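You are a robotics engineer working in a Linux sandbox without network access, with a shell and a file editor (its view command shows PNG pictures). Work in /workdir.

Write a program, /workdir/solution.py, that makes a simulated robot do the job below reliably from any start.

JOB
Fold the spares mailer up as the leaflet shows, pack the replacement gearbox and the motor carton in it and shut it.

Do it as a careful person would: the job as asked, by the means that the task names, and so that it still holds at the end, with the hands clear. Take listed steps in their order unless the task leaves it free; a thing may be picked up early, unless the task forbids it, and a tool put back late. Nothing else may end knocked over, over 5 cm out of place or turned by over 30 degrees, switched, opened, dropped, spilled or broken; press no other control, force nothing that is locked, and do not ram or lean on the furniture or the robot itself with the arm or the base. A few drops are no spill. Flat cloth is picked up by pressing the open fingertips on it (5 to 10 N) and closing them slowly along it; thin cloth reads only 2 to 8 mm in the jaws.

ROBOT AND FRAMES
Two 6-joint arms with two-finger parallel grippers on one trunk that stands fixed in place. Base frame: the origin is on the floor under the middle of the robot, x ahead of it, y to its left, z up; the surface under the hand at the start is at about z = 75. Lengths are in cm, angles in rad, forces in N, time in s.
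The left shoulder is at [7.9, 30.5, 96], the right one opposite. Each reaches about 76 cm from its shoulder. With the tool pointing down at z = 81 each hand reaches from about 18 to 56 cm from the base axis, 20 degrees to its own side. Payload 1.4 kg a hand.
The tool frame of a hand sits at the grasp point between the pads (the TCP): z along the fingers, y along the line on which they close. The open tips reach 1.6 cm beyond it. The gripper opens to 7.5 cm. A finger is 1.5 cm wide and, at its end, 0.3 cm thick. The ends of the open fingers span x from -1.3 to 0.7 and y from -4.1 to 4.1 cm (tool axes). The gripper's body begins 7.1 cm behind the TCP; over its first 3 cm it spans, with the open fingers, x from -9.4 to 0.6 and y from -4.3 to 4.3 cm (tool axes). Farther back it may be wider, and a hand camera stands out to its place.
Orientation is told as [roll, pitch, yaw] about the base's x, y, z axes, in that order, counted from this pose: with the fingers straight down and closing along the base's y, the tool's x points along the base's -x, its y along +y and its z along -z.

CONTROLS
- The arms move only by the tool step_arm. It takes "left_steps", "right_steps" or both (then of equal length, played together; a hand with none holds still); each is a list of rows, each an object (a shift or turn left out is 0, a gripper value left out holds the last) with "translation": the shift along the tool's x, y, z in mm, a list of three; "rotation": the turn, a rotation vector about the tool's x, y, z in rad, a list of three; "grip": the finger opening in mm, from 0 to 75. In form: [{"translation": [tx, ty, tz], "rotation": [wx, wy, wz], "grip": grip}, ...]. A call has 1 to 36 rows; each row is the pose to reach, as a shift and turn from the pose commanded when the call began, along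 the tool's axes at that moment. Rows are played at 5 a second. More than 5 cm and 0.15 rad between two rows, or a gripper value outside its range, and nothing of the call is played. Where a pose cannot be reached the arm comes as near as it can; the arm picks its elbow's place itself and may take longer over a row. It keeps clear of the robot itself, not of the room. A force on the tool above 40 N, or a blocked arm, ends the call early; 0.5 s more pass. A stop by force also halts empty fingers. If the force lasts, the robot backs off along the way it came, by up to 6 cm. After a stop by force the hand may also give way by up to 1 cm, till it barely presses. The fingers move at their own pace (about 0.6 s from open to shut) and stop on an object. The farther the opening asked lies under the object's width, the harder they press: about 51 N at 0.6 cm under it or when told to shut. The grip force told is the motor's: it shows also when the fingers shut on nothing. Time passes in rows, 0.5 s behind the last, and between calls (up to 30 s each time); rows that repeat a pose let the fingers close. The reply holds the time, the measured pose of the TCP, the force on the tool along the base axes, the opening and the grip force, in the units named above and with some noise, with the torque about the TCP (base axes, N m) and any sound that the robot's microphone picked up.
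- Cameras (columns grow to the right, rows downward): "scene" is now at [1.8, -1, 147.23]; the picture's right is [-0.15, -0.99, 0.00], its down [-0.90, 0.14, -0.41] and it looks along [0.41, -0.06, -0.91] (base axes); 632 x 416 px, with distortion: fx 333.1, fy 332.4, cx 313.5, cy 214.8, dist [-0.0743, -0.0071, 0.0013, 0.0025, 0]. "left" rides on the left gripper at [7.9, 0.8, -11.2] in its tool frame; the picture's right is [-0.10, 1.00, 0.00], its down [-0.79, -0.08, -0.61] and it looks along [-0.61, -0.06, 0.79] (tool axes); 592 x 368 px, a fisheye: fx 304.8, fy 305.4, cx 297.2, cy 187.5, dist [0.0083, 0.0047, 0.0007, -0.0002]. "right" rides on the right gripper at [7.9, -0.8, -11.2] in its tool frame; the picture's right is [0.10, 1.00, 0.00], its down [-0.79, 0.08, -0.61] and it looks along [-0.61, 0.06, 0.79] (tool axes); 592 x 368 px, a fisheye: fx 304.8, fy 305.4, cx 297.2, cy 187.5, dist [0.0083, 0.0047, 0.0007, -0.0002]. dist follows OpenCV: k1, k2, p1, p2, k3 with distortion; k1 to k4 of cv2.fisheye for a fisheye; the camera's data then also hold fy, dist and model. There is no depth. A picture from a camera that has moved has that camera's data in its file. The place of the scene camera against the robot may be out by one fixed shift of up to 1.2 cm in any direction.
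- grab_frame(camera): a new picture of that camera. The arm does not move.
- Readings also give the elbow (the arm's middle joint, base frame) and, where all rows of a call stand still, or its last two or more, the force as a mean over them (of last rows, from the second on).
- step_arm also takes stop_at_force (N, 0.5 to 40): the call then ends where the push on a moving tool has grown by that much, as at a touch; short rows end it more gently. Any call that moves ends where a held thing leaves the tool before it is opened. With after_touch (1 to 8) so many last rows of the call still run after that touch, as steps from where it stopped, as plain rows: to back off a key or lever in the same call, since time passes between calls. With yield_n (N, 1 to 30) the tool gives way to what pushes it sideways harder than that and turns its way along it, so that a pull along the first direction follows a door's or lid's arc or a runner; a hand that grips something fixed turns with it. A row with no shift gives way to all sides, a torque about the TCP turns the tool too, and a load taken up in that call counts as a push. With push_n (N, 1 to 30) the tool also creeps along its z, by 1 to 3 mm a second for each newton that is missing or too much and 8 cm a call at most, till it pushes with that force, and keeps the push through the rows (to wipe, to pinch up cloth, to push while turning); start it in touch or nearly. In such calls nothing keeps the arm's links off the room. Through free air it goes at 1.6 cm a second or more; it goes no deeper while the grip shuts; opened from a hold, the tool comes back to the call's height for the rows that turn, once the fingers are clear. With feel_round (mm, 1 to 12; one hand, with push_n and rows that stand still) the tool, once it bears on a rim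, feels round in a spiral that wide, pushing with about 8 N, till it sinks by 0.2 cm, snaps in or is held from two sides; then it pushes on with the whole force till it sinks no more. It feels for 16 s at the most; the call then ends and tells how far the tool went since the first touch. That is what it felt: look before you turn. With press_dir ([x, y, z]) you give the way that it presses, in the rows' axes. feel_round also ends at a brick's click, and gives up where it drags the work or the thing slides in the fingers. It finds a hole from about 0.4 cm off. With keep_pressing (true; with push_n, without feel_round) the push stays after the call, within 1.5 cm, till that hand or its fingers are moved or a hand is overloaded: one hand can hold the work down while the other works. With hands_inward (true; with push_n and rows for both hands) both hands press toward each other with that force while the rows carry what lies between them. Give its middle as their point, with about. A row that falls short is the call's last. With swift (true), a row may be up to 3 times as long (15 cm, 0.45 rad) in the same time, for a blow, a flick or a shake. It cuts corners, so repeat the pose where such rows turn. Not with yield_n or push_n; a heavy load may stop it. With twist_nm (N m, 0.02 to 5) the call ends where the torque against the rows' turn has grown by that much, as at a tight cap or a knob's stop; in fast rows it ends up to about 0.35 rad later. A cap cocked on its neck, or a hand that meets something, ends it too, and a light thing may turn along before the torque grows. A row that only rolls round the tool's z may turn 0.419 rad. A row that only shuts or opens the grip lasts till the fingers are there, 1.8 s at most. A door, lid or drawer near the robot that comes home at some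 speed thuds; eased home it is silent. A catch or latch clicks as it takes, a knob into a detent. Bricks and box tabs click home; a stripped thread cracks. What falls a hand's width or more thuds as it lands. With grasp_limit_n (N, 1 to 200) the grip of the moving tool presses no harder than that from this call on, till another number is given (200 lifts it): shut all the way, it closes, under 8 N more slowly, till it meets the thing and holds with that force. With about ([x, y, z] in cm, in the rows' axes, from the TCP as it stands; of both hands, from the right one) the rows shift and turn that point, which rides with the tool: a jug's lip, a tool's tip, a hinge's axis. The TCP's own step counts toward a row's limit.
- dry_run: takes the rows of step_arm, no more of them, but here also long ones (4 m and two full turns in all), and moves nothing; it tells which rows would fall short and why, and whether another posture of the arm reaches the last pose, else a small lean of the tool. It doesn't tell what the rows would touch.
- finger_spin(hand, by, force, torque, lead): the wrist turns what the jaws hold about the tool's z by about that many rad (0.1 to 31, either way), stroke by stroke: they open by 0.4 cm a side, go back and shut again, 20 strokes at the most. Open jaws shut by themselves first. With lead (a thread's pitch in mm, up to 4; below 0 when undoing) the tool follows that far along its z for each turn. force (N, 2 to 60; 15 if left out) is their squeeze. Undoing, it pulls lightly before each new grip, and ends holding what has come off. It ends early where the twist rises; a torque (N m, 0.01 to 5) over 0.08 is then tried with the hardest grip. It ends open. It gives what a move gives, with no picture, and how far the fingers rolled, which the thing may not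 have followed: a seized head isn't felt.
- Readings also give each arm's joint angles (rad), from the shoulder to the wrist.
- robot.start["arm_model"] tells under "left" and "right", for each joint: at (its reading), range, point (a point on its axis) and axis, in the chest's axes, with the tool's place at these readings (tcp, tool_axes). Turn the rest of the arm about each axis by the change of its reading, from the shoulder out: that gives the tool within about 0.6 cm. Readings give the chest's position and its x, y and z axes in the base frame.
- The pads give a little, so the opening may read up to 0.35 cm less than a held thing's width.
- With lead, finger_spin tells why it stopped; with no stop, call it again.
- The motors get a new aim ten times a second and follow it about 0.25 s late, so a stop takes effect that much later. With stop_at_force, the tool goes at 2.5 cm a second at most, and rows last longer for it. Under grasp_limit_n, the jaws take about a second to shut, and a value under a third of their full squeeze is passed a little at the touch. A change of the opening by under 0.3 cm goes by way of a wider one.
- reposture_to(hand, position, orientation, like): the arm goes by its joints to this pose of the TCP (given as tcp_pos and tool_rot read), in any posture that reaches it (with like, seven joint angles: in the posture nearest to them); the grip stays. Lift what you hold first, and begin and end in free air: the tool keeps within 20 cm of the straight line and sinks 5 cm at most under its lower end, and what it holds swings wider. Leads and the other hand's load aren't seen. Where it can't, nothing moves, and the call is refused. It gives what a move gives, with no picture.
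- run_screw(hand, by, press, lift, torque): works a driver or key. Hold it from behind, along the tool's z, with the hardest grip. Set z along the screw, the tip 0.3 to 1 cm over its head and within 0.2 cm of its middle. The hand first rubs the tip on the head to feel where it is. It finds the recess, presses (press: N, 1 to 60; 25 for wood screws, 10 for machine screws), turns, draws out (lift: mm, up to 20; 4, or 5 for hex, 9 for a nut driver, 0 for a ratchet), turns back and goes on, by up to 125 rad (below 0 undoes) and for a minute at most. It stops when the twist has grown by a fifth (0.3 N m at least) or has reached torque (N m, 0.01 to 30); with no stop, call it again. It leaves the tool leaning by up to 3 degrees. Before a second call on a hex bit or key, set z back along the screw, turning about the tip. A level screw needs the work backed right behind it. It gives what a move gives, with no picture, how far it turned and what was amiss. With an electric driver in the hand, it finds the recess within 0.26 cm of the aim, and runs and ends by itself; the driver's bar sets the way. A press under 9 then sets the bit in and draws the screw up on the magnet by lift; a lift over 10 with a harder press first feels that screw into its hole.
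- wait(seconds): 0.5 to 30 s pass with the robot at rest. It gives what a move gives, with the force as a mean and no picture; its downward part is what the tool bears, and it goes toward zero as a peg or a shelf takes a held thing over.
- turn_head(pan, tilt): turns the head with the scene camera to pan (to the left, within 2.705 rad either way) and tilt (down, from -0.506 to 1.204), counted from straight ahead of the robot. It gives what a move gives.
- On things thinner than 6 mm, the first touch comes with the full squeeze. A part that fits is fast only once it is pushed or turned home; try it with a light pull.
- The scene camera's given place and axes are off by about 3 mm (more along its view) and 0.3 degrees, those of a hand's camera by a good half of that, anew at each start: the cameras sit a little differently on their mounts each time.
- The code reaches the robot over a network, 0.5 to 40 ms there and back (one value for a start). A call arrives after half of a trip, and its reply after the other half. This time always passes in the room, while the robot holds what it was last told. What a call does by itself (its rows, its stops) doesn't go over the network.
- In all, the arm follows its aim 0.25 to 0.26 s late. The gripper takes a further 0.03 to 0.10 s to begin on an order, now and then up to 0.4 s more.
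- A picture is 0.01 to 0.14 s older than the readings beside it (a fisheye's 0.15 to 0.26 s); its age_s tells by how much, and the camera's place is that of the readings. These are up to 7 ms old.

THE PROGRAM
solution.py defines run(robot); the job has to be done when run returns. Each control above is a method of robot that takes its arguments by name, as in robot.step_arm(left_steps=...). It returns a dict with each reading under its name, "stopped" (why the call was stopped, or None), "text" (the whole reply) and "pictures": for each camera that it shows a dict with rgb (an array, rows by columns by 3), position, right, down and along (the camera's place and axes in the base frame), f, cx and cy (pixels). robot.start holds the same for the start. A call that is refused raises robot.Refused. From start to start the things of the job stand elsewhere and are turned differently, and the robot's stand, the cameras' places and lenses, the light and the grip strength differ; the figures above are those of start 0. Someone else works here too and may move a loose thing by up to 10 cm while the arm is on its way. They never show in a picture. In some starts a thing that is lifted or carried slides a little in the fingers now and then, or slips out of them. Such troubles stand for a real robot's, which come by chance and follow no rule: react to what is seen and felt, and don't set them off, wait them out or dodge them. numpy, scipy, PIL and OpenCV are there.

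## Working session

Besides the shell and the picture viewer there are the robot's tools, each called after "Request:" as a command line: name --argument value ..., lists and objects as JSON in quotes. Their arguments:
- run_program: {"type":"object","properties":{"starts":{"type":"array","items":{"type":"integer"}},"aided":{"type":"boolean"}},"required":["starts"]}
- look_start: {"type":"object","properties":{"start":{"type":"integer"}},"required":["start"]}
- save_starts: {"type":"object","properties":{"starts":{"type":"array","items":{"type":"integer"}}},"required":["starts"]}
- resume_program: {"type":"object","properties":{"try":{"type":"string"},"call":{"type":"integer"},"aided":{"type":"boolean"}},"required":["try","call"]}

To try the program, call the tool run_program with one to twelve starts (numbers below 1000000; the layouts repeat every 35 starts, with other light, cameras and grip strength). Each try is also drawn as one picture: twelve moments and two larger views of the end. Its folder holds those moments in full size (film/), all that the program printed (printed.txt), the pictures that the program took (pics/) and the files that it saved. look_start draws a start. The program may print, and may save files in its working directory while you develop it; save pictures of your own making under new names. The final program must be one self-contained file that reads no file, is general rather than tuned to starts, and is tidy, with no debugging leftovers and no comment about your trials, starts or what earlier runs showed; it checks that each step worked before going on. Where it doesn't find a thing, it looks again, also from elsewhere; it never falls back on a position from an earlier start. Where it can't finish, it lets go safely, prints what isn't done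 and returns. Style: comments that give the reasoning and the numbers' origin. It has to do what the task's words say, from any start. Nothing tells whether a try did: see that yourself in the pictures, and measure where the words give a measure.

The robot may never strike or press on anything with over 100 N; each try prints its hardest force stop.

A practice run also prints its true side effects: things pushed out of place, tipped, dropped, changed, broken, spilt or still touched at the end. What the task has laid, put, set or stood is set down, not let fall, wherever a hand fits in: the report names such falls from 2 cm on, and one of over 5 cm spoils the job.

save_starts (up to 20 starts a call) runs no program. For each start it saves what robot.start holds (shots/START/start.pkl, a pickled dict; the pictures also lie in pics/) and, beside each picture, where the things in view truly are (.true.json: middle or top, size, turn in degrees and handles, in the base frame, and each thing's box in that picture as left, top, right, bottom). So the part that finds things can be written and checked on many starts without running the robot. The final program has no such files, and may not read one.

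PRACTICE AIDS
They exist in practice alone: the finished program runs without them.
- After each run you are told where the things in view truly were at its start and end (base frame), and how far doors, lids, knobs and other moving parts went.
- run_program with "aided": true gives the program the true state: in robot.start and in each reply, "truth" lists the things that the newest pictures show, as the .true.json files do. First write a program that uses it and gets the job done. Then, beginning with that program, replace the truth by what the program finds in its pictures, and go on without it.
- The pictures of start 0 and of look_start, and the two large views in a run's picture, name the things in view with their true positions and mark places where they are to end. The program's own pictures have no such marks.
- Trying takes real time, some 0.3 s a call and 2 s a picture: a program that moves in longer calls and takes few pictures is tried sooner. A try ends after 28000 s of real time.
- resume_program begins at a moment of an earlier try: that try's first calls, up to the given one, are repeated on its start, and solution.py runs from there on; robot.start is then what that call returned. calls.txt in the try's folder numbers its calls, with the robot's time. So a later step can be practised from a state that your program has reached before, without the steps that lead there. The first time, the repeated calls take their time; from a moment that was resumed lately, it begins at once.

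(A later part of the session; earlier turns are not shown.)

```bash
cd /workdir && cat src/p2.py
```

```text
# ---------------------------------------------------------------------------------- the mailer

CARD = 0.25                         # the card's thickness, as the jaws read it
HALF_LENGTH, HALF_WIDTH, HEIGHT, LID = 8.83, 4.65, 5.88, 8.97       # from crease to crease, as in cut_blank


def mirrored(half):
    return half + [(-x, y) for x, y in reversed(half)]


def cut_blank():
    """Each panel's parent, a point of its crease, the way it points from there, and its outline.

    Measured on hand camera pictures of the flat blank: x runs along the base, y toward the lid.
    """
    ear = np.array([(8.49, 4.95), (12.2, 5.05), (12.65, 5.4), (12.65, 8.7), (10.3, 10.22), (8.49, 10.3)])
    panels = {
        "base": (None, (0, 0), (1, 0), mirrored([(8.83, -4.65), (8.83, 4.65)])),
        "front wall": ("base", (0, -4.65), (0, -1),
                       mirrored([(8.49, -4.65), (8.49, -10.5), (1.1, -10.5), (0.5, -9.5)])),
        "back wall": ("base", (0, 4.65), (0, 1), mirrored([(8.49, 4.65), (8.49, 10.53)])),
        "lid": ("back wall", (0, 10.53), (0, 1), mirrored([(7.7, 10.53), (7.7, 19.5)])),
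        "tuck flap": ("lid", (0, 19.5), (0, 1),
                      mirrored([(7.25, 19.5), (7.25, 22.65), (7.08, 23.5), (6.6, 24.2), (5.9, 24.68), (5.05, 24.85)]))}
    on_each_side = {
        "front ear": ("front wall", 8.49, ear * [1, -1]),
        "back ear": ("back wall", 8.49, ear),
        "wing": ("lid", 7.7, [(7.7, 10.85), (8.7, 10.9), (10.2, 11.7), (11.5, 12.9), (12.65, 14.6),
                              (12.65, 17.1), (7.7, 18.9)]),
        "outer wall": ("base", 8.83, [(8.83, -4.75), (14.72, -4.75), (14.72, 4.75), (8.83, 4.75)]),
        "wall top": ("outer wall", 14.72, [(14.72, -4.4), (15.41, -4.37), (15.41, 4.37), (14.72, 4.4)]),
        "inner wall": ("wall top", 15.41, [(15.41, -4.37), (21.05, -4.1), (21.05, -1), (21.35, -0.9),
                                           (21.35, 0.9), (21.05, 1), (21.05, 4.1), (15.41, 4.37)])}
    for side in HANDS:              # left and right as the robot sees them when the front wall faces it
        s = -SIGN[side]
        for name, (parent, crease, outline) in on_each_side.items():
            parent = parent if parent in panels else f"{side} {parent}"
            panels[f"{side} {name}"] = (parent, (s * crease, 0), (s, 0), np.array(outline) * [s, 1])
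    return {name: (parent, *(np.insert(np.array(v, float), 2, 0, -1) for v in rest))
            for name, (parent, *rest) in panels.items()}


PANELS = cut_blank()


def fold(place, angle):
    """Each panel's corners and normal, for a mailer at `place` (x, y, yaw) with its creases at `angle`."""
    frames, panels = {None: (about_z(place[2]), np.array([place[0], place[1], TABLE + CARD / 2]))}, {}
    for name, (parent, point, way, outline) in PANELS.items():
        axes, origin = frames[parent]
        bent = axes @ turn(np.radians(angle.get(name, 0)) * np.array([way[1], -way[0], 0]))
        frames[name] = bent, origin + (axes - bent) @ point
        panels[name] = outline @ bent.T + frames[name][1], bent[:, 2]
    return panels


def rim_of_blank():
    """Points 4 mm apart on the flat blank's rim, and the rim's outward normals there."""
    outlines = [outline for *_, outline in PANELS.values()]

    def on_card(point):
        return any(cv2.pointPolygonTest(np.float32(o[:, :2]), tuple(point[:2]), True) > -0.3 for o in outlines)

    rim = []
    for outline in outlines:
        for a, b in zip(outline, np.roll(outline, 1, 0)):
            count, normal = int(np.linalg.norm(b - a) / 0.4), np.cross(unit(b - a), UP)
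            points = [a + (b - a) * (k + 0.5) / count for k in range(count)]
            rim += [(point, n) for point in points for n in (normal, -normal) if not on_card(point + 0.8 * n)]
    return np.array(rim).transpose(1, 0, 2)


RIM, RIM_NORMALS = rim_of_blank()
PARTS = {"gearbox": (11.4, 2.6, 2.1), "motor carton": (5.2, 2.8, 2.0)}      # length, width, height


def footprint(name, place):
    corners = np.array([(1, 1, 0), (1, -1, 0), (-1, -1, 0), (-1, 1, 0)]) * PARTS[name] / 2
    return corners @ about_z(place[2]).T + [place[0], place[1], TABLE]


# ------------------------------------------------------------------------------------- seeing

PER_CM = 4                          # pixels of the map, about what the head camera resolves
CORNER = np.array([-66.0, 0.0])     # y and x of the map's first pixel: y runs along rows, x down columns
MAP_X, MAP_Y = np.mgrid[CORNER[1]:96:1 / PER_CM, CORNER[0]:70:1 / PER_CM]
PANS = (0, 0.45, -0.45)             # the head's turns that between them show the whole table
MISFIT = 60                         # cm2 of card where none should be, or the reverse: a panel's worth


def on_map(points):
    return (np.asarray(points)[..., 1::-1] - CORNER) * PER_CM


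def paint(polygons, shape=MAP_X.shape, fine=1):
    """How much of each pixel the polygons (in pixels) cover, drawn `fine` times finer."""
    canvas = np.zeros((shape[0] * fine, shape[1] * fine), np.uint8)
    for polygon in polygons:
        cv2.fillPoly(canvas, [np.int32(np.round(16 * ((polygon + 0.5) * fine - 0.5)))], 255, shift=4)
    return cv2.resize(canvas, shape[::-1], interpolation=cv2.INTER_AREA) / np.float32(255)


def blur(image, sigma):
    return cv2.GaussianBlur(np.float32(image), (0, 0), sigma)


def distance_from(mask):
    """Each map pixel's distance in cm from the nearest pixel of the mask."""
    return cv2.distanceTransform(np.uint8(~mask), cv2.DIST_L2, 5) / PER_CM


def likeness(image, region, shapes, masks, faint=0.01):
    """The correlation of each shape, over its mask, with the image round each pixel of the region.

    It is lessened where the image varies by little more than `faint`.
    """
    patches = np.lib.stride_tricks.sliding_window_view(np.pad(image, shapes.shape[1] // 2), shapes.shape[1:])
    patches, masks = patches[region].reshape(-1, shapes[0].size), np.float32(masks).reshape(len(shapes), -1)
    shapes = np.array([blur(shape, 1).ravel() for shape in shapes])
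    shapes = unit(masks * (shapes - ((shapes * masks).sum(1) / masks.sum(1))[:, None]))
    spread = (patches ** 2 + faint ** 2) @ masks.T - (patches @ masks.T) ** 2 / masks.sum(1)
    return patches @ shapes.T / np.sqrt(spread)


def hue_of(rgb):
    return np.log((rgb[..., 0] + 4) / (rgb[..., 2] + 4))


def two_hues(pixels):
    """The hues of the grey table and of the brown card, from pixels that show both."""
    lit = hue_of(pixels[pixels[..., 0] > 0.55 * np.percentile(pixels[..., 0], 90)])
    table, card = np.percentile(lit, [20, 95])
    for _ in range(5):
        split = (table + card) / 2
        table, card = np.median(lit[lit <= split]), np.median(lit[lit >= split])
    return table, max(card, table + 0.2)


class Camera:
    """A picture and the place it was taken from."""

    def __init__(self, picture):
        self.rgb, self.position = np.float32(picture["rgb"]), np.array(picture["position"], float)
        self.axes = turn(turn_of(np.column_stack([picture[axis] for axis in ("right", "down", "along")])))
        self.lens = picture

    def pixels(self, points, shift=np.zeros(6)):
        """Where points appear when the camera is moved and turned by `shift`."""
        x, y, z = np.moveaxis((points - self.position - shift[:3]) @ turn(shift[3:]) @ self.axes, -1, 0)
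        k = self.lens["dist"]
        if self.lens["model"] == "fisheye":
            radius = np.hypot(x, y) + 1e-9
            angle = np.arctan2(radius, z)
            gain = angle * np.polyval([*k[::-1], 1], np.minimum(angle, 1.5) ** 2) / radius
            u, v = x * gain, y * gain
        else:
            x, y = x / np.maximum(z, 1e-3), y / np.maximum(z, 1e-3)
            r2 = np.minimum(x * x + y * y, 2.0)
            gain = np.polyval([k[4], k[1], k[0], 1], r2)
            u = x * gain + 2 * k[2] * x * y + k[3] * (r2 + 2 * x * x)
            v = y * gain + 2 * k[3] * x * y + k[2] * (r2 + 2 * y * y)
        return np.stack([u * self.lens["f"] + self.lens["cx"], v * self.lens["fy"] + self.lens["cy"]], -1)

    def colours(self, x, y, height, place=(0, 0, 0)):
        """The picture's colours at a grid of points, told from a place (x, y, yaw) on the table."""
        points = np.stack(np.broadcast_arrays(x, y, height), -1) @ about_z(place[2]).T + [*place[:2], TABLE]
        return cv2.remap(self.rgb, np.float32(self.pixels(points)), None, cv2.INTER_LINEAR)

    def overhead(self, height=0.0):
        """The picture as a map of the plane at `height` over the table."""
        return self.colours(MAP_X, MAP_Y, height)

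    def cast(self, points, height=0.0):
        """Where points show on that map."""
        rays = points - self.position
        return on_map(self.position + rays * (TABLE + height - self.position[2]) / np.minimum(rays[..., 2:], -5))


class Calibration:
    """How each hand's true pose differs from its readings, learnt from its camera's views of the blank.

    The difference is taken as a sum of small causes, each scaled to its usual size: zero errors
    of the joints, the mounts of the gripper and of the shoulder, and sag under the links' weight.
    """
    CAUSES = 21

    def __init__(self):
        self.mean = {hand: np.zeros(self.CAUSES) for hand in HANDS}
        self.spread = {hand: np.eye(self.CAUSES) for hand in HANDS}

    @staticmethod
    def effects(hand, q, point=None):
        """How each cause shifts (cm) and turns (rad) a point of the hand, the fingertips if none is given."""
        tip, axes, places, spins = forward(hand, q)
        point = tip if point is None else point

        def turning(about, through):
            return np.radians(np.vstack([np.cross(about, point - through).T, about.T]))

        # The links' weights (N) and middles, and from them the torque (N m) on each joint.
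        weights = np.array([14.4, 9.6, 4.6, 3.9, 6.9])
        middles = np.vstack([(places[1:5] + places[2:6]) / 2, tip + axes @ [-4.4, 0, -10.3]])
        load = [weights[j - 1:] @ np.cross(UP, middles[j - 1:] - places[j]) @ spins[j] / 100 for j in range(1, 5)]
        joints, still = turning(spins, places), np.zeros((3, 3))
        return np.hstack([1.5 * joints, 0.15 * np.vstack([axes, still]), 0.3 * turning(axes.T, tip),
                          np.vstack([np.eye(3), still]), turning(np.eye(3)[:2], places[0]),
                          joints[:, 1:5] * (np.array(load) - [7, 5, 0.5, 0]) * [0.1, 0.1, 0.5, 0.5]])

    def __call__(self, hand, q):
        return self.effects(hand, q) @ self.mean[hand]

    def correct(self, hand, q, camera):
        shift = self.effects(hand, q, camera.position) @ self.mean[hand]
        camera.position, camera.axes = camera.position + shift[:3], turn(shift[3:]) @ camera.axes

    def learn(self, hand, q, camera, place, scatter):
        """Take in one view of the flat blank at `place`; tells whether its rim was found."""
        effects, spread = self.effects(hand, q, camera.position), self.spread[hand]
        self.correct(hand, q, camera)
        # What the causes leave unexplained in a single view: about 1 mm and 0.2 degrees.
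        doubt = effects @ spread @ effects.T + (scatter * np.diag([0.08] * 3 + [0.0035] * 3)) ** 2
        shift, noise, found = self.fit_rim(camera, place, 4 * doubt)
        surprise = shift @ np.linalg.solve(doubt + noise, shift)
        if found < 70 or surprise > 60:             # under 28 cm of rim, or ten times the surprise to expect
            return False
        gain = spread @ effects.T @ np.linalg.inv(doubt + noise)
        self.mean[hand] = self.mean[hand] + gain @ shift
        self.spread[hand] = spread - gain @ effects @ spread
        return True

    @staticmethod
    def fit_rim(camera, place, doubt):
        """The camera's shift that lays the rim on the card's edges, its covariance, and how many points fit."""
        rgb = blur(camera.rgb, 0.8)
        light = rgb.sum(-1) / np.percentile(rgb.sum(-1), 90)
        hues = two_hues(rgb)
        brown = (hue_of(rgb) - hues[0]) / (hues[1] - hues[0])
        card = np.float32(brown * light / np.median(light[brown > min(0.6, np.percentile(brown, 99))]))
        square = np.ones((9, 9), np.uint8)
        fingers = cv2.dilate(cv2.erode(np.uint8(light < 0.42), square), square, iterations=2)
        points = RIM @ about_z(place[2]).T + [place[0], place[1], TABLE + CARD]
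        outward = RIM_NORMALS @ about_z(place[2]).T
        shift, prior = np.zeros(6), np.linalg.inv(doubt)
        for reach in (60, 45, 30, 20, 12, 8, 5, 4, 4):      # pixels; 6 degrees are 32 of them
            seen = camera.pixels(points, shift)
            normal = unit(camera.pixels(points + 0.05 * np.cross(UP, outward), shift) - seen) @ [[0, 1], [-1, 0]]
            steps = np.arange(-reach - 1.5, reach + 1.6, 0.5)
            line = np.float32(seen[:, None] + steps[:, None] * normal[:, None])
            value = cv2.remap(card, line, None, cv2.INTER_LINEAR)
            hidden = cv2.remap(fingers, line, None, cv2.INTER_NEAREST, borderValue=1) > 0
            drop = np.where(hidden[:, :-6] | hidden[:, 6:], 0, value[:, :-6] - value[:, 6:]).clip(1e-3)
            steps = steps[3:-3]
            nearest = steps[(drop.clip(0, 0.8) * (1 - 0.4 * abs(steps) / reach)).argmax(1)]
            drop *= abs(steps - nearest[:, None]) <= 3
            edge = seen + normal * ((drop ** 4) @ steps / (drop ** 4).sum(1))[:, None]
            clear, scatter = drop.max(1) > 0.3, max(0.7, reach / 5)
            for _ in range(3):
                misses = np.array([((camera.pixels(points, shift + 1e-4 * step) - edge) * normal).sum(1)
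                                   for step in np.eye(7, 6, -1)])
                slopes = (misses[1:] - misses[0]) / 1e-4
                weight = clear / (scatter ** 2 + misses[0] ** 2) / 4        # neighbours err alike
                knowledge = slopes * weight @ slopes.T + prior
                shift = shift - np.linalg.solve(knowledge, slopes * weight @ misses[0] + prior @ shift)
        return shift, np.linalg.inv(knowledge), np.sum(clear & (abs(misses[0]) < 1))


class Eyes:
    """Follows the mailer with the head camera: its `place` and each crease's `angle` in degrees."""

    def __init__(self, arms):
        self.arms, self.place, self.angle = arms, None, dict.fromkeys(PANELS, 0.0)
        self.pan = self.contrast = None
        self.rise = 0.0                                 # how much higher the camera is than it says
        self.edge = 0.0                                 # the x of the table's front edge
        self.backdrop = np.zeros(MAP_X.shape, bool)     # other brown things, such as the leaflet's drawings

    def grab(self, camera):
        return Camera(self.arms.robot.grab_frame(camera=camera)["pictures"][camera])

    def from_hand(self, hand):
        camera = self.grab(hand)
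        self.arms.error.correct(hand, self.arms.joints(hand), camera)
        return camera

    def snap(self, pan=0):
        if pan != self.pan:
            self.arms.call("turn_head", pan=pan, tilt=1.06)         # this tilt centres the working place
            self.pan = pan
        self.camera = self.grab("scene")
        self.camera.position[2] += self.rise
        self.develop()

    def develop(self):
        """Sort the map's pixels into card, not card, and those that tell nothing."""
        self.rgb = blur(self.camera.overhead(), 0.6)
        middle = (abs(MAP_X - 42) < 18) & (abs(MAP_Y) < 35)
        self.light = self.rgb[..., 1] / np.percentile(self.rgb[middle, 1], 80)
        hue, (table, card) = hue_of(self.rgb), two_hues(self.rgb[middle])
        self.contrast = self.contrast or card - table       # learnt once, while the blank is flat and well lit
        brown = (hue - np.median(hue[middle & (self.light > 0.6) & (hue < table + self.contrast / 2)])) / self.contrast
        self.card = np.clip(1.6 * brown - 0.3, 0, 1)
        self.hidden = self.robot_mask() | (MAP_X < PLATE[0] + 2)
        covered = self.hidden | (distance_from((self.light < 0.3) & (brown < 0.4)) < 0.6)
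        _, patch, sizes, _ = cv2.connectedComponentsWithStats(np.uint8(~covered & (self.card < 0.5)))
        covered |= sizes[patch, cv2.CC_STAT_AREA] < 25 * PER_CM ** 2         # such as the carton in the box
        self.telling = np.where(self.card > 0.5, ~self.backdrop & (MAP_X > PLATE[0]), ~covered)

    def robot_mask(self):
        """The map's pixels that the arms may hide, from hulls a little wider than their parts."""
        cube = np.array(list(np.ndindex(2, 2, 2))) * 2 - 1
        ball = np.vstack([unit(cube), np.eye(3), -np.eye(3)])
        parts = []
        for hand in HANDS:
            tip, _, places, spins = forward(hand, self.arms.joints(hand))
            pose = self.arms.pose(hand)
            jaw = pose.grip / 2

            def on_tool(*points):
                return [pose.tip + pose.axes @ (np.array([x, s * y, z]) - TIP) for x, y, z in points for s in (1, -1)]

            joints = places + pose.tip - tip
            parts += [(joints[1:3], 8), (joints[2:4], 7), (joints[3:5], 5.5),
                      ([joints[4] + WRIST_MOTOR * SIGN[hand] * spins[4]], 6),
                      (on_tool(WRIST_IN_TOOL, (-4.4, 0, -10)), 5),
                      (on_tool((0.7, jaw, 1.3), (-0.4, jaw, 1.3), (0.7, jaw + 2.3, -6), (-7.5, jaw + 2.3, -5.2)), 1),
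                      (on_tool((0.6, 4.9, -7), (-9.4, 4.9, -7), (0.6, 4.9, -10), (-9.4, 4.9, -10)), 1.2),
                      (on_tool((0, 0.5, -9.5), (8.3, 0.8, -12)), 2), (on_tool((8.3, 0.8, -12)), 3.2)]
        return paint([cv2.convexHull(np.float32(self.camera.cast(np.vstack([p + radius * ball for p in points]))))
                      for points, radius in parts]) > 0

    def outline(self, place, angle):
        """Both faces of every panel as polygons on the map."""
        return [self.camera.cast(corners + face * normal) for corners, normal in fold(place, angle).values()
                for face in (-CARD / 2, CARD / 2)]

    def fit(self, place, angle, leeway):
        """Lay the mailer's outline on the card pixels; gives the cost, the place and the angles.

        The creases in `leeway` may differ from `angle` by about so many degrees.
        """
        names = list(leeway)
        reach = np.vstack(self.outline(place, angle) + self.outline(place, self.angle))
        low = np.int32(np.clip(reach.min(0) - 6 * PER_CM, 0, np.array(MAP_X.shape[::-1]) - 2))
        high = np.int32(np.maximum(reach.max(0) + 6 * PER_CM, low + 2))
        window = np.s_[low[1]:high[1], low[0]:high[0]]
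        card, telling = self.card[window], self.telling[window]

        def miss(values, sigma):
            polygons = self.outline(values[:3], {**angle, **dict(zip(names, values[3:]))})
            return blur((paint([p - low for p in polygons], card.shape, 3) - card) * telling, sigma).ravel()

        values = expected = np.array([*place, *(angle[name] for name in names)], float)
        prior = (PER_CM / np.array([6, 6, 0.5, *leeway.values()])) ** 2
        nudges = np.array([0.12, 0.12, 0.01] + [1.5] * len(names))
        for sigma in (5, 5, 5, 5, 2.5, 2.5, 2.5, 1, 1, 1):
            now = miss(values, sigma)
            nudges = -nudges                                # one-sided slopes err less when they alternate
            slopes = np.array([miss(values + step, sigma) - now for step in np.diag(nudges)]) / nudges[:, None]
            step = np.linalg.solve(slopes @ slopes.T + np.diag(prior), slopes @ now + prior * (values - expected))
            values = values - np.clip(step, -15 * abs(nudges), 15 * abs(nudges))
        cost = np.sum(miss(values, 1) ** 2) + prior @ (values - expected) ** 2
        return cost / PER_CM ** 2, values[:3], {**angle, **dict(zip(names, values[3:]))}

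    def search(self, near, angle):
        """The likeliest places of the mailer on the whole table, one for each sixth of a turn."""
        evidence = np.float32((2 * self.card - 1) * self.telling)
        evidence[(MAP_X > 78) | (abs(MAP_Y) > 52)] = -0.5           # beyond the table's free part
        evidence, found = np.pad(evidence, 60), []
        for yaw in np.radians(np.arange(0, 360, 6)):
            polygons = self.outline([*near[:2], yaw], angle)
            low, high = np.vstack(polygons).min(0), np.vstack(polygons).max(0)
            shape = paint([p - low + 8 for p in polygons], tuple(np.int32(high - low)[::-1] + 16))
            shape = 2 * shape - (blur(shape, 3) > 0.02)             # with a margin that should be bare
            _, score, _, at = cv2.minMaxLoc(cv2.matchTemplate(evidence, shape, cv2.TM_CCORR))
            found.append((score, *(near[:2] + (at - low - 52)[::-1] / PER_CM), yaw))
        return [np.array(best[1:]) for best in sorted((max(found[k:k + 10]) for k in range(0, 60, 10)), reverse=True)]

    def find_blank(self):
        """Find the flat blank, and from its size on the map the head camera's true height."""
        for pan in PANS:
            self.snap(pan)
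            fits = [self.fit(place, self.angle, {}) for place in self.search([40, 0], self.angle)[:2]]
            cost, self.place, _ = min(fits, key=lambda fit: fit[0])
            if cost < 2 * MISFIT:
                break
        else:
            raise Failed("the flat mailer is not to be seen")
        told, rises, costs = self.camera.position[2] - self.rise, (-2, -1, 0, 1, 2), []
        for rise in rises:
            self.camera.position[2] = told + rise
            self.develop()
            costs.append(self.fit(self.place, self.angle, {})[0])
        curve = np.polyfit(rises, costs, 2)
        self.rise = np.clip(-curve[1] / (2 * max(curve[0], 1e-3)), -1.8, 1.8)
        self.camera.position[2] = told + self.rise
        self.develop()
        self.place = self.fit(self.place, self.angle, {})[1]
        blank = distance_from(paint(self.outline(self.place, self.angle)) > 0)
        self.backdrop = distance_from((self.card > 0.5) & (blank > 1.5)) < 0.6
        beside = (blank > 2) & (abs(MAP_Y) < 36)
        off_table = (self.bare() & beside).sum(1) < 0.25 * beside.sum(1)
        self.edge = MAP_X[off_table & (MAP_X[:, 0] < self.place[0]), 0].max(initial=0) - 1.5    # bare() begins that far in

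    def bare(self):
        """The map's pixels that look like the table: evenly light, and not brown."""
        return (abs(self.light - blur(self.light, 4)) < 0.07) & (self.light > 0.5) & (self.card < 0.5)

    def find_rack(self):
        """The near corner of the rack's blue post, which stands 3 cm beside the table, or None."""
        red, green, blue = np.moveaxis(self.rgb, -1, 0)
        post = distance_from((blue < 1.7 * red + 8) | (blue < 1.3 * green) | (MAP_Y > -30)) > 0.7
        return (MAP_X[post].min() + 3.5, MAP_Y[post].max() - 2.5) if post.sum() > 5 * PER_CM ** 2 else None

    def look(self, hoped=None):
        """Follow the mailer; `hoped` holds the angles that the creases just worked on should have."""
        self.snap()
        hoped = hoped or {}
        leeway = {name: 15 if name in hoped else 5 for name in PANELS if name in hoped or abs(self.angle[name]) > 0}
        guesses = [{name: angle + share * (hoped.get(name, angle) - angle) for name, angle in self.angle.items()}
                   for share in ((1, 0.5, 0) if hoped else (0,))]
        fits = [self.fit(self.place, angle, leeway) for angle in guesses]
        if min(fit[0] for fit in fits) > MISFIT / 2:        # it may have been moved
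            fits += [self.fit(place, angle, leeway) for angle in guesses[::2]
                     for place in self.search(self.place, angle)[:2]]
        # A crease that the hands hide fits at any angle, so the other guesses must be better by some cm2.
        cost, place, angle = min(fits, key=lambda fit: fit[0] + 3 * (fit is not fits[0]))
        if cost > MISFIT:
            raise Failed("the mailer doesn't look as it should")
        self.place, self.angle = np.array([*place[:2], self.place[2] + wrap(place[2] - self.place[2])]), angle

    def find_part(self, name, camera=None, near=None, radius=12):
        """Where a part lies (x, y, yaw), or None: in the head's last picture, or `near` a place in a hand's."""
        length, width, height = PARTS[name]
        dark = name == "gearbox"
        rgb = (camera or self.camera).overhead(height / 2 if dark else height)
        if camera is None:
            region, slant = (MAP_X < 72) & (abs(MAP_Y) < 62) & ~self.hidden, np.array([0.5, 0])
        else:
            region = np.hypot(MAP_X - near[0], MAP_Y - near[1]) < radius
            slant = (near[:2] - camera.position[:2]) / (camera.position[2] - TABLE)
        red, green, blue = np.moveaxis(np.float32(rgb / (np.percentile(rgb[region], 85, axis=0) + 1)), -1, 0)
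        region &= (MAP_X > self.edge) & (MAP_Y > self.arms.rack[1] + 3)
        half = int(length / 2 + 2.35) * PER_CM
        yaws = np.radians(np.arange(0, 180 if dark else 360, 3))[:, None, None]
        x, y = np.mgrid[-half:half + 1, -half:half + 1] / PER_CM
        along, across = x * np.cos(yaws) + y * np.sin(yaws), y * np.cos(yaws) - x * np.sin(yaws)
        if dark:                        # black all over, so seen aslant its sides add to its outline
            length = length + height * abs(slant[0] * np.cos(yaws) + slant[1] * np.sin(yaws))
            width = width + height * abs(slant[1] * np.cos(yaws) - slant[0] * np.sin(yaws))
        outside = np.maximum(abs(along) - length / 2, abs(across) - width / 2)
        if dark:
            matt = cv2.morphologyEx(red, cv2.MORPH_OPEN, np.ones((5, 5)))           # without the glints on its ribs
            wide = cv2.morphologyEx(matt, cv2.MORPH_CLOSE, np.ones((19, 19)))       # only the wider dark things
            shade = np.clip(1 + matt - wide - 2 * blur(red - matt, 1.2), 0.45, 1)
            region &= (blur(shade, 2) < 0.65) & (blur(red - blue, 3) < 0.05)        # dark, and not brown
            scores = likeness(shade, region, outside > 0, outside < 1.4, 0.15)
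        else:                           # white, with a blue band across one end and blue letters along its middle
            tint = np.clip((blue - np.maximum(red, green)) / (blue + 0.3), 0, 0.25)
            band, letters = along < 0.75 - length / 2, (abs(along - 0.3) < 1.9) & (abs(across) < 0.3)
            region &= (distance_from(blur(tint, 1) > 0.12) < 2.8) & (blur(green, 3) > 0.4)
            scores = (likeness(red, region, (outside < 0) * (1 - 3 * band - letters), outside < 1.4)
                      + likeness(tint, region, (outside < 0) * (2 * band + letters), outside < 1.4)) / 2
        if scores.max(initial=0) < (0.57 if dark else 0.66):      # midway between the parts' scores and all else
            return None
        pixel, yaw = np.unravel_index(scores.argmax(), scores.shape)
        return np.array([MAP_X[region][pixel], MAP_Y[region][pixel], yaws.flat[yaw]])

    def find_in_box(self, name, raised=0.0):
        """How far to the left and to the front of the open box's middle a part is, or None.

        A part that hangs `raised` in the fingers is looked for along the front wall, clear of the hand.
        """
        length, _, height = PARTS[name]
        x, y = np.mgrid[-11:11.01:1 / PER_CM, -5:-1 if raised else 4.6:1 / PER_CM]
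        table = np.percentile(self.rgb[(abs(MAP_X - 42) < 18) & (abs(MAP_Y) < 35)], 80, axis=0)
        rgb = blur(self.camera.colours(x, y, CARD + height + raised, self.place), 0.8)
        red, _, blue = np.moveaxis(rgb / table, -1, 0)
        if name != "gearbox":           # nothing else in the box is both bright and not brown
            white = (blue > np.maximum(0.8 * red, 0.33)) & (abs(x) < 7.7) & (y > -3)
            return -np.array([x[white].mean(), y[white].mean()]) if white.sum() > 5 * PER_CM ** 2 else None
        # The fingers may hide the gearbox's middle, so look for its ends: steps out of brown, a length apart.
        brown = cv2.blur(np.log(np.clip(red - blue, 0.04, 0.15)), (2 * PER_CM + 1, 1))
        step, span = brown[4:] - brown[:-4], round(length * PER_CM)
        both = (-step[:-span]).clip(0) * step[span:].clip(0)
        best = np.nonzero(both >= 0.8 * both.max())
        return -np.array([x[2:][best].mean() + span / PER_CM / 2, y[best].mean()]) if both.max() > 0.1 else None

    def lid_height(self, hand):
        """How high the card stands at the front wall, for a hand that looks across the box from behind."""
        camera = self.from_hand(hand)
        x, z = np.mgrid[-2:2:0.2, 3:12:0.1]
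        brown = np.median(hue_of(camera.colours(x, -HALF_WIDTH, z, self.place)), 0) > np.mean(two_hues(camera.rgb))
        return z[0, -1 if brown.all() else brown.argmin()]

    def free_table(self, parts):
        """The map's pixels where the table holds nothing but the blank and the parts at the given places."""
        ours = self.outline(self.place, self.angle) + [on_map(footprint(*part)) for part in parts.items()]
        free = (self.bare() | (distance_from(paint(ours) > 0) < 2.5)) & (MAP_X >= self.edge)
        # Narrow gaps are cut off: through them the table's colour runs on into the leaflet's.
        patches = cv2.connectedComponents(np.uint8(distance_from(~free) > 2))[1]
        column, row = np.int32(on_map(self.place))
        return distance_from(patches == patches[row, column]) < 2
```

```bash
cd /workdir && sed -n 1,400p src/p3.py
```

```text
# ------------------------------------------------------------------------------------ the job

FACING = -np.pi / 2                 # the mailer's yaw when its front wall faces the robot
SIDEWAYS = np.pi                    # and when its lid is on the right


class Side:
    """Poses for one hand, told along the mailer's edges from the middle of its base.

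    u runs toward the hand's own side, v toward the robot and z up from the table, so the
    same numbers serve both hands.
    """

    def __init__(self, hand, place):
        axes = about_z(wrap(place[2], np.pi / 2))
        self.origin = np.array([place[0], place[1], TABLE])
        self.u, self.v = SIGN[hand] * axes[:, 1], -axes[:, 0]

    def lean(self, out=0.0, back=0.0, spin=0.0):
        """At rest the fingers point down and close along u, with the camera toward the robot.

        `spin` turns the camera toward the hand's own side, then the wrist leans `back` toward
        the robot and `out` to its own side.
        """
        plane = sind(out) * self.u + cosd(out) * UP
        across = cosd(out) * self.u - sind(out) * UP
        along = -(cosd(back) * plane + sind(back) * self.v)
        return tool_axes(along, cosd(spin) * (cosd(back) * self.v - sind(back) * plane) + sind(spin) * across)

    def __call__(self, u, v, z, out=0.0, back=0.0, grip=0.0, spin=0.0):
        return Pose(self.origin + u * self.u + v * self.v + z * UP, self.lean(out, back, spin), grip)


class Crease:
    """A crease through `point`, whose flap points along `flat` at 0 degrees and along `square` at 90."""

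    def __init__(self, point, flat, square):
        self.point, self.flat, self.square = point, flat, square

    def along(self, angle):
        return cosd(angle) * self.flat + sind(angle) * self.square

    def at(self, angle, radius):
        return self.point + radius * self.along(angle)

    def polar(self, point):
        a, b = (point - self.point) @ self.flat, (point - self.point) @ self.square
        return (np.degrees(np.arctan2(b, a)) + 90) % 360 - 90, np.hypot(a, b)


def tool_axes(fingers, camera):
    """The tool's axes from the way the fingers point and the side that the camera is on."""
    return np.column_stack([camera, np.cross(fingers, camera), fingers])


def between(table, value):
    """The rest of a table's row where its first column has `value`."""
    table = np.array(table, float)
    return [np.interp(value, table[:, 0], column) for column in table[:, 1:].T]


class Job:
    """The steps. In each, `w` gives poses for the hand that works and `h` for the one that holds.

    The fingertips' places follow from the panels' sizes. The leans are those that keep the gripper's
    body, which reaches 9.4 cm to the side away from the camera, clear of the card and the table. The
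    forces follow from the creases, which give at about 1.4 N cm for each cm of their length.
    """

    def __init__(self, robot):
        self.arms = Arms(robot, Calibration())
        self.eyes, self.move = Eyes(self.arms), self.arms.move
        self.holder = None              # the hand that pinches the front wall
        self.taken_from = None          # the pose in which a part was last gripped
        self.free = self.busy = None    # maps of the bare table, and of the room that the folding needs

    def stages(self):
        """The steps in the leaflet's order: what each does, how, and the angles that it should leave."""
        yield "find the mailer", self.survey, {}
        yield "lay the blank square", self.square_up, {}
        yield "raise the long walls", self.long_walls, {"front wall": 85, "back wall": 82, "lid": 5}
        hands = self.lid_hand(), OTHER[self.lid_hand()]
        yield "turn the box to the robot", partial(self.hold, hands[0]), {}
        for hand in hands:
            yield f"fold the {hand} ears", partial(self.ears, hand), {f"{hand} front ear": 87, f"{hand} back ear": 87}
        for hand in reversed(hands):    # which saves a change of hands
            yield f"roll the {hand} wall", partial(self.side_wall, hand), self.rolled(hand)
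        for hand in hands:
            yield f"fold the {hand} wing", partial(self.wing, hand), {f"{hand} wing": 94}
        for name in PARTS:
            yield f"pack the {name}", partial(self.pack, name), {}
        yield "see that the gearbox still lies clear of the wings", partial(self.pack, "gearbox"), {}
        yield "fold the tuck flap", self.fold_tuck, {"tuck flap": 50, "lid": 0}
        yield "lower the lid", self.lower_lid, {"lid": 35, "tuck flap": 54}
        yield "shut the lid", self.shut, {"lid": 92, "tuck flap": 88}

    def insist(self, step, hoped):
        """Try a step until it has felt right and the head camera shows the creases near their angles."""
        trouble = None
        for _ in range(5):
            try:
                if trouble:
                    self.withdraw()
                    if self.eyes.place is not None:
                        self.eyes.look(hoped)
                step()
                return self.check(hoped)
            except (Failed, self.arms.robot.Refused) as error:
                trouble = str(error)
        self.withdraw()
        raise Failed(trouble)

    def check(self, hoped):
        self.eyes.look(hoped)
        for name, angle in hoped.items():
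            if self.eyes.angle[name] < angle - 16:      # the camera tells an angle to within about 10 degrees
                raise Failed(f"the {name} stays at {self.eyes.angle[name]:.0f} degrees")

    # ---- skills that several steps share

    def side(self, hand):
        return Side(hand, self.eyes.place)

    def lid_hand(self):
        return "left" if self.eyes.place is None or np.cos(self.eyes.place[2]) > 0 else "right"

    def middle(self, yaw=FACING):
        """Where both arms reach all round the box, 40 to 41.5 cm ahead by their own readings."""
        off = sum(self.arms.error(hand, inverse(hand, [38, 0, TABLE + 3], TOOL_DOWN)[0]) for hand in HANDS) / 2
        return np.array([*off[:2], yaw]) + ([41.5, self.shy_of_rack(46), 0] if yaw == FACING else [40, -1, 0])

    def way_to_middle(self, yaw=FACING):
        """The shift and the turn that would bring the mailer there."""
        way = self.middle(yaw) - self.eyes.place
        return np.array([*way[:2], wrap(way[2])])

    def shy_of_rack(self, reach):
        """How far to the left to work for a right wrist that goes out by `reach`, and up to 53 cm ahead."""
        return np.clip(self.arms.rack[1] + reach, 0, reach - 43.5) if self.arms.rack[0] < 53 else 0

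    def height(self, hand):
        return self.arms.pose(hand).tip[2] - TABLE

    def holds_card(self, hand):
        return CARD / 2 < self.arms.width(hand) < 1.7 * CARD

    def holds_part(self, hand):
        return self.arms.aim[hand].grip == 0 and 1.6 < self.arms.width(hand) < 3.2

    def bearing(self, hand, force=(0, 0, 0)):
        """The pose that exerts `force` where the fingertips are now."""
        return Pose(self.arms.pose(hand).tip, self.arms.aim[hand].axes, self.arms.aim[hand].grip, force)

    @staticmethod
    def press(pin, force=15):
        return [pin.raised(1.6), pin.raised(1.2), pin, pin.pushing(-force / 2 * UP), pin.pushing(-force * UP)]

    def lift_off(self, hand, by=2):
        pose = self.arms.aim[hand].pushing(0)
        return [pose, pose.raised(by)]

    def pinch(self, hand, pose):
        self.move({hand: pose}, 5, settle=2)
        if not self.holds_card(hand):
            raise Failed("the fingers have missed a flap")

    def park(self, *hands):
        """Take the hands out of the head camera's view: high rather than far out, where the rack may be."""
        axes = turn([0, -np.radians(30), 0]) @ TOOL_DOWN
        self.move({hand: self.arms.sweep(hand, Pose([29, 36 * SIGN[hand], TABLE + 27], axes))
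                   for hand in hands or HANDS}, 22)

    def withdraw(self):
        """Put down or let go of whatever is held, and draw both hands clear."""
        self.holder = None
        self.move({hand: self.bearing(hand) for hand in HANDS}, 8)
        for hand in HANDS:
            pose = self.arms.aim[hand]
            if self.holds_part(hand) and self.taken_from is not None:
                self.move({hand: pose.raised(max(9 - self.height(hand), 0))}, 10)
                self.put_down(hand, self.taken_from, 9)
            elif self.height(hand) < 25:
                if self.arms.width(hand) > CARD / 2:
                    pose = pose.gripping(min(self.arms.width(hand) + 1.5, 7.5))
                self.move({hand: [pose] * 3 + [pose.backed(7)]}, 10)
            self.move({hand: self.arms.aim[hand].raised(max(23 - self.height(hand), 0))})     # over the open lid
        self.park()

    def crank(self, hand, crease, way, force, inward=0.0, step=20):
        """Push a flap round its crease, each step from where the finger has got to.

        `way` lists angles up to the goal, each with the finger's radius and the hand's lean there.
        The flap gives at about `force`; a share of that is sent `inward`, against the finger's drift
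        toward the flap's edge.
        """
        side, goal = self.side(hand), way[-1][0]
        for _ in range(int(240 / step)):
            angle, reach = crease.polar(self.arms.pose(hand).tip)
            push = self.arms.exerted(hand) @ crease.along(angle + 90)
            if angle > goal - 3 or push > 1.5 * force + 3:
                break
            push = np.clip(push, 0.4 * force, 1.4 * force)
            path = []
            for a in np.linspace(angle, min(angle + step, goal), 3)[1:]:
                radius, *lean = between(way, a)
                path.append(Pose(crease.at(a, reach + np.clip(1.5 * (radius - reach), -0.9, 0.9)), side.lean(*lean), 0,
                                 push * crease.along(a + 90) - inward * min(push, force) * crease.along(a)))
            self.move({hand: path}, 15)
        if angle < goal - 25:
            raise Failed("a flap doesn't give way")

    def uncrank(self, hand, crease, way, rest):
        """The poses that let a flap spring back to `rest` behind the finger, so that it doesn't fling the box."""
        angle, reach = crease.polar(self.arms.pose(hand).tip)
        return [Pose(crease.at(a, reach), self.side(hand).lean(*between(way, a)[1:]))
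                for a in np.linspace(angle, rest, 6)[1:]]

    def way_to_front(self, hand, grasp):
        """From beside the box to over the front wall; round the lid's near end if that stands in between."""
        h = Side(hand, self.eyes.place * [1, 1, 0])
        if abs(wrap(self.eyes.place[2] - FACING)) < 0.4:
            return [h(18, 4, 11, 30, 20), grasp.backed(6)]
        return [h(23, 9, 18, 20, 10), h(12, 12, 24, 0, 25), grasp.backed(14), grasp.backed(6)]

    def hold(self, hand, yaw=FACING):
        """Have a hand hold the box down by its front wall, in the table's middle and turned to `yaw`."""
        for _ in range(6):
            place, goal = self.eyes.place, self.eyes.place + self.way_to_middle(yaw)
            if self.holder != hand or not self.holds_card(hand):
                self.let_go()
                for out in (34, 12):    # the lesser lean is for where the camera would meet the robot's plate
                    grasp = Side(hand, (0, 0, 0))(3.5, HALF_WIDTH + 0.25, 3.8, out, 3, 3.5, 90)
                    grasp = grasp.carried((0, 0, FACING), place)
                    if self.arms.room(hand, grasp) > 0.1:
                        break
                self.move({hand: self.way_to_front(hand, grasp)})
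                self.move({hand: grasp}, 12)
                self.move({hand: grasp.gripping(0)}, settle=1)
                self.holder = hand
            elif np.any(abs(goal - place) > [3, 3, 0.17]):
                grasp = self.arms.aim[hand]
                self.move({hand: [grasp.carried(place, there) for there in np.linspace(place, goal, 5)]}, settle=2)
                self.eyes.place = goal
            else:
                return self.move({hand: self.arms.aim[hand].pushing(-12 * UP)}, 8)
            self.eyes.look()
        raise Failed("the box could not be taken by its front wall")

    def let_go(self):
        hand, self.holder = self.holder, None
        if hand:
            grasp = self.arms.aim[hand].pushing(0)
            self.move({hand: grasp}, 8)
            self.move({hand: grasp.gripping(3.5)}, settle=1)
            self.move({hand: self.way_to_front(hand, grasp.gripping(3.5))[::-1]})

    # ---- getting ready

    def survey(self):
        self.park()
        self.eyes.find_blank()
        self.arms.rack = self.eyes.find_rack() or self.arms.rack
        # From well above the table, as the hands may still be some centimetres from where they are read.
        self.calibrate([(24, 4, 18, 0, 0, 70), (20, 0, 13, 20, 15, 45), (17, 3, 12, 10, 0, 95)], 3)

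    def square_up(self):
        station = self.clear_table()
        for slack in [1] * 5 + [2] * 4:
            if np.all(abs(self.eyes.place - station) / slack < [1.5, 2.2, 0.12]):
                break
            self.slide_blank(station)
        else:
            raise Failed("the blank doesn't slide into place")
        # Once more, in poses like those of the folding.
        self.calibrate([(23, 1, 6, 0, 0, 15), (11, 2, 6, 0, 25, 0), (11, 3, 6, 35, 5, 85), (12, 0, 6, 30, 38, 0),
                        (14, -5, 6, 45, 25, 0), (12, 2, 6, 58, 10, 0)], 1)

    def calibrate(self, views, scatter):
        """Learn the arms' errors from the hands' views of the flat blank."""
        place, seen = self.eyes.place, []
        middle = [np.clip(place[0], 38, 43), 0, 0]
        for u, v, z, out, back, spin in views:
            self.move({hand: Side(hand, middle)(u, v, z, out, back, 7.5, spin) for hand in HANDS}, settle=2)
            seen += [(hand, self.arms.joints(hand), self.eyes.grab(hand)) for hand in HANDS]
        self.park()
        self.eyes.look()
        if np.linalg.norm((self.eyes.place - place) * [1, 1, 20]) > 0.5:
            raise Failed("the blank was moved while the hands looked at it")
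        taught = [view[0] for view in seen if self.arms.error.learn(*view, place, scatter)]
        if min(map(taught.count, HANDS)) < len(views) / 2:
            raise Failed("the hands' cameras don't find the blank's edges")

    def clear_table(self):
        """Choose where the long walls are raised, and move the parts out of the way; gives that place."""
        for _ in range(7):
            self.eyes.look()
            parts = {name: self.locate(name) for name in PARTS}
            start, far = self.eyes.place, self.middle()[0]
            self.free = self.eyes.free_table(parts)
            # The blank reaches 21.4 cm toward the leaflet, and its base must lie on the table.
            depth = MAP_X[self.free[:, abs(MAP_Y[0]) < 10].mean(1) > 0.7, 0]
            yaw = start[2] - wrap(start[2], np.pi)
            x = max(np.clip(depth[-1] - 24.5, far - 7.5, far), depth[0] + 4.5)
            y = self.shy_of_rack(48.5) if np.cos(yaw) < 0 else 0
            # It sweeps the table as it is slid and turned, and the hands come in low from both sides.
            swept = [part for place in np.linspace(start, (x, y, yaw), 7) for part in self.eyes.outline(place, {})]
            self.busy = distance_from(paint(swept) > 0) < 1.5
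            self.busy |= np.hypot(MAP_X - np.clip(MAP_X, x, far), MAP_Y - y / 2) < 23 + y / 2
            self.busy |= (MAP_X > x - 6) & (MAP_X < far + 7) & (abs(MAP_Y - y / 2 - 3 * np.cos(yaw)) < 37)
            in_way = [name for name, place in parts.items()
                      if self.busy[paint([on_map(footprint(name, place))]) > 0].any() or not self.handy(place)]
            if not in_way:
                return np.array([x, y, yaw])
            self.set_aside(in_way[0], parts[in_way[0]])
        raise Failed("the parts stay in the way")

    def slide_blank(self, goal):
        """Slide the flat blank toward the place `goal` with a fingertip of each hand."""
        place = self.eyes.place
        # The fingertips slip on the card, so they go further round than it should.
        end = np.array([goal[0], goal[1], place[2] + np.clip(1.25 * (goal[2] - place[2]), -1.2, 1.2)])
        spots = np.mgrid[-18:19:2, -8:23:2, :1].reshape(3, -1).T
        nearest = np.linalg.norm(spots[:, None] - RIM, axis=2).argmin(1)
        spots = spots[((RIM[nearest] - spots) * RIM_NORMALS[nearest]).sum(1) > 1.6]
        way = np.linspace(place, end, 5)
        tracks = np.array([spots @ about_z(yaw).T + [x, y, TABLE + 0.3] for x, y, yaw in way])
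        # The pair of spots must stay side by side, within easy reach, and over the table.
        too_near = (np.maximum(way[:, :1] - 5, 27) - tracks[..., 0]).max(0).clip(0)
        left, right = ((np.hypot(tracks[..., 0] - SHOULDER[0], tracks[..., 1] - SIGN[hand] * SHOULDER[1]).max(0)
                        - 46).clip(0) + 2 * too_near for hand in HANDS)
        apart = (tracks[:, :, None, 1] - tracks[:, None, :, 1]).min(0)
        off_middle = np.linalg.norm((spots[:, None] + spots) / 2 - [0, 4, 0], axis=2)
        cost = left[:, None] + right + 9 * (15 - apart).clip(0) - 0.3 * apart.clip(0, 22) + 0.2 * off_middle
        paths = {}
        for hand, spot in zip(HANDS, np.unravel_index(cost.argmin(), cost.shape)):
            outward = (tracks[2, spot] - SHOULDER * [1, SIGN[hand], 1]) * [1, 1, 0]
            # The first of these that has room to spare; near the robot, the camera may have to turn aside.
            leans = [turn(np.radians(lean) * np.cross(unit(outward), UP)) @ about_z(-SIGN[hand] * aside) @ TOOL_DOWN
                     for aside in (0, 0.9 * (tracks[0, spot, 0] < 33)) for lean in (5, -12, 12, 19, 26, 33)]
            rooms = [min(0.1, *(self.arms.room(hand, pose) for tip in tracks[:, spot]
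                                for pose in (Pose(tip, axes, 0, -8 * UP), Pose(tip + 5 * UP, axes)))) for axes in leans]
            paths[hand] = [Pose(tip, leans[np.argmax(rooms)]) for tip in tracks[:, spot]]
        self.move({hand: [path[0].raised(5)] + self.press(path[0], 8) for hand, path in paths.items()})
        self.move({hand: [b.raised(self.height(hand) - 0.3).pushing(4 * unit(b.tip - a.tip) - 8 * UP)
                          for a, b in zip(path, path[1:])] for hand, path in paths.items()}, 5)
        self.move({hand: [self.bearing(hand, -2 * UP), self.bearing(hand).raised(5)] for hand in HANDS})
        self.park()
        self.eyes.look()

    # ---- the long walls: the lid lies toward one hand, the front wall toward the other

    def long_walls(self):
        rear = self.lid_hand()
        self.move({hand: self.side(hand)(20, 2, 23, 20, 10) for hand in HANDS})
        if self.eyes.angle["lid"] + self.eyes.angle["back wall"] < 11:
            self.kink_lid(rear, OTHER[rear])
        self.front_wall(OTHER[rear], rear)
        self.back_wall(rear, OTHER[rear])

    def kink_lid(self, work, hold):
        """No finger gets under flat card, so lift the lid by friction on its edge until its crease takes a set."""
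        w, h = self.side(work), self.side(hold)
        length, butt = 20.2, 6.5        # from the base to the tuck flap's edge, and the push on that edge
        crease = Crease(w(HALF_WIDTH, 0, 0).tip, w.u, UP)
        edge, beside = w(HALF_WIDTH + length + 0.1, 0, 0), w(HALF_WIDTH + length + 1.1, 0, 0)
        self.move({hold: [h(2, 0, 8, 15, 10)] + self.press(h(0, 0, 0.3, 15, 10)), work: w(27, 0, 6)})
        pin = self.arms.aim[hold]
        self.move({work: beside.raised(1.5)}, settle=1)
        self.move({work: [beside, beside.pushing(-4 * UP)] + [edge.pushing(-4 * UP - f * w.u) for f in (3, butt + 1)],
                   hold: [pin] * 3 + [pin.pushing(pin.force + butt / 2 * w.u)]}, 8)
        for _ in range(7):
            angle, reach = crease.polar(self.arms.pose(work).tip)
            if angle > 35 or reach < length - 1.8:      # far enough, or the finger has slipped off
                break
            a = min(angle + 14, 39.5)
            force = 1.2 * crease.along(a + 90) - butt * crease.along(a)
            self.move({work: Pose(crease.at(a, reach), edge.axes, 0, force)}, 6)
        down = [Pose(crease.at(max(angle - 12, 2), reach), edge.axes, 0, -3 * w.u),
                Pose(crease.at(max(angle - 20, 2), reach + 0.3), edge.axes)]
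        self.move({work: down + [w(HALF_WIDTH + length + 1.5, 0, 3, 10)], hold: pin}, 10)
        if angle < 25:
            raise Failed("the finger slips off the blank's edge")

    def front_wall(self, work, hold):
        """Bend the front wall right over; the finger stays on it, and so holds the blank down."""
        w, h = self.side(work), self.side(hold)
        self.move({work: self.lift_off(work, 3) + [w(13, 2.5, 3, 45, 10)],
                   hold: [h(26, 2, 11, 20, 10), h(16, 2.5, 11, 25, 10), h(12, 2.5, 3, 25, 10)]})
        # A press on the kinked lid rocks the blank's front end off the table.
        self.move({hold: self.press(h(12, 2.5, 0.4, 25, 10), 4)})
        self.move({work: [w(12, 2.5, 1.5, 45, 10), w(9.1, 2.5, 1.2, 45, 10)]}, 10)
        self.move({hold: self.lift_off(hold, 5) + [h(3, 2.5, 4, 45, 10)] + self.press(h(2, 2.5, 0.3, 45, 10))})
        self.crank(work, Crease(w(HALF_WIDTH, 2.5, 0).tip, w.u, UP), [(30, 4.6, 45, 10), (146, 4.6, 48, 10)], 6.5, 0.1)
        self.move({work: self.bearing(work, -14 * UP - 5.5 * w.u)}, 8)
        self.check({"front wall": 140, "lid": 12, "tuck flap": 2, "back wall": 2})

    def back_wall(self, work, hold):
        w = self.side(work)
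```

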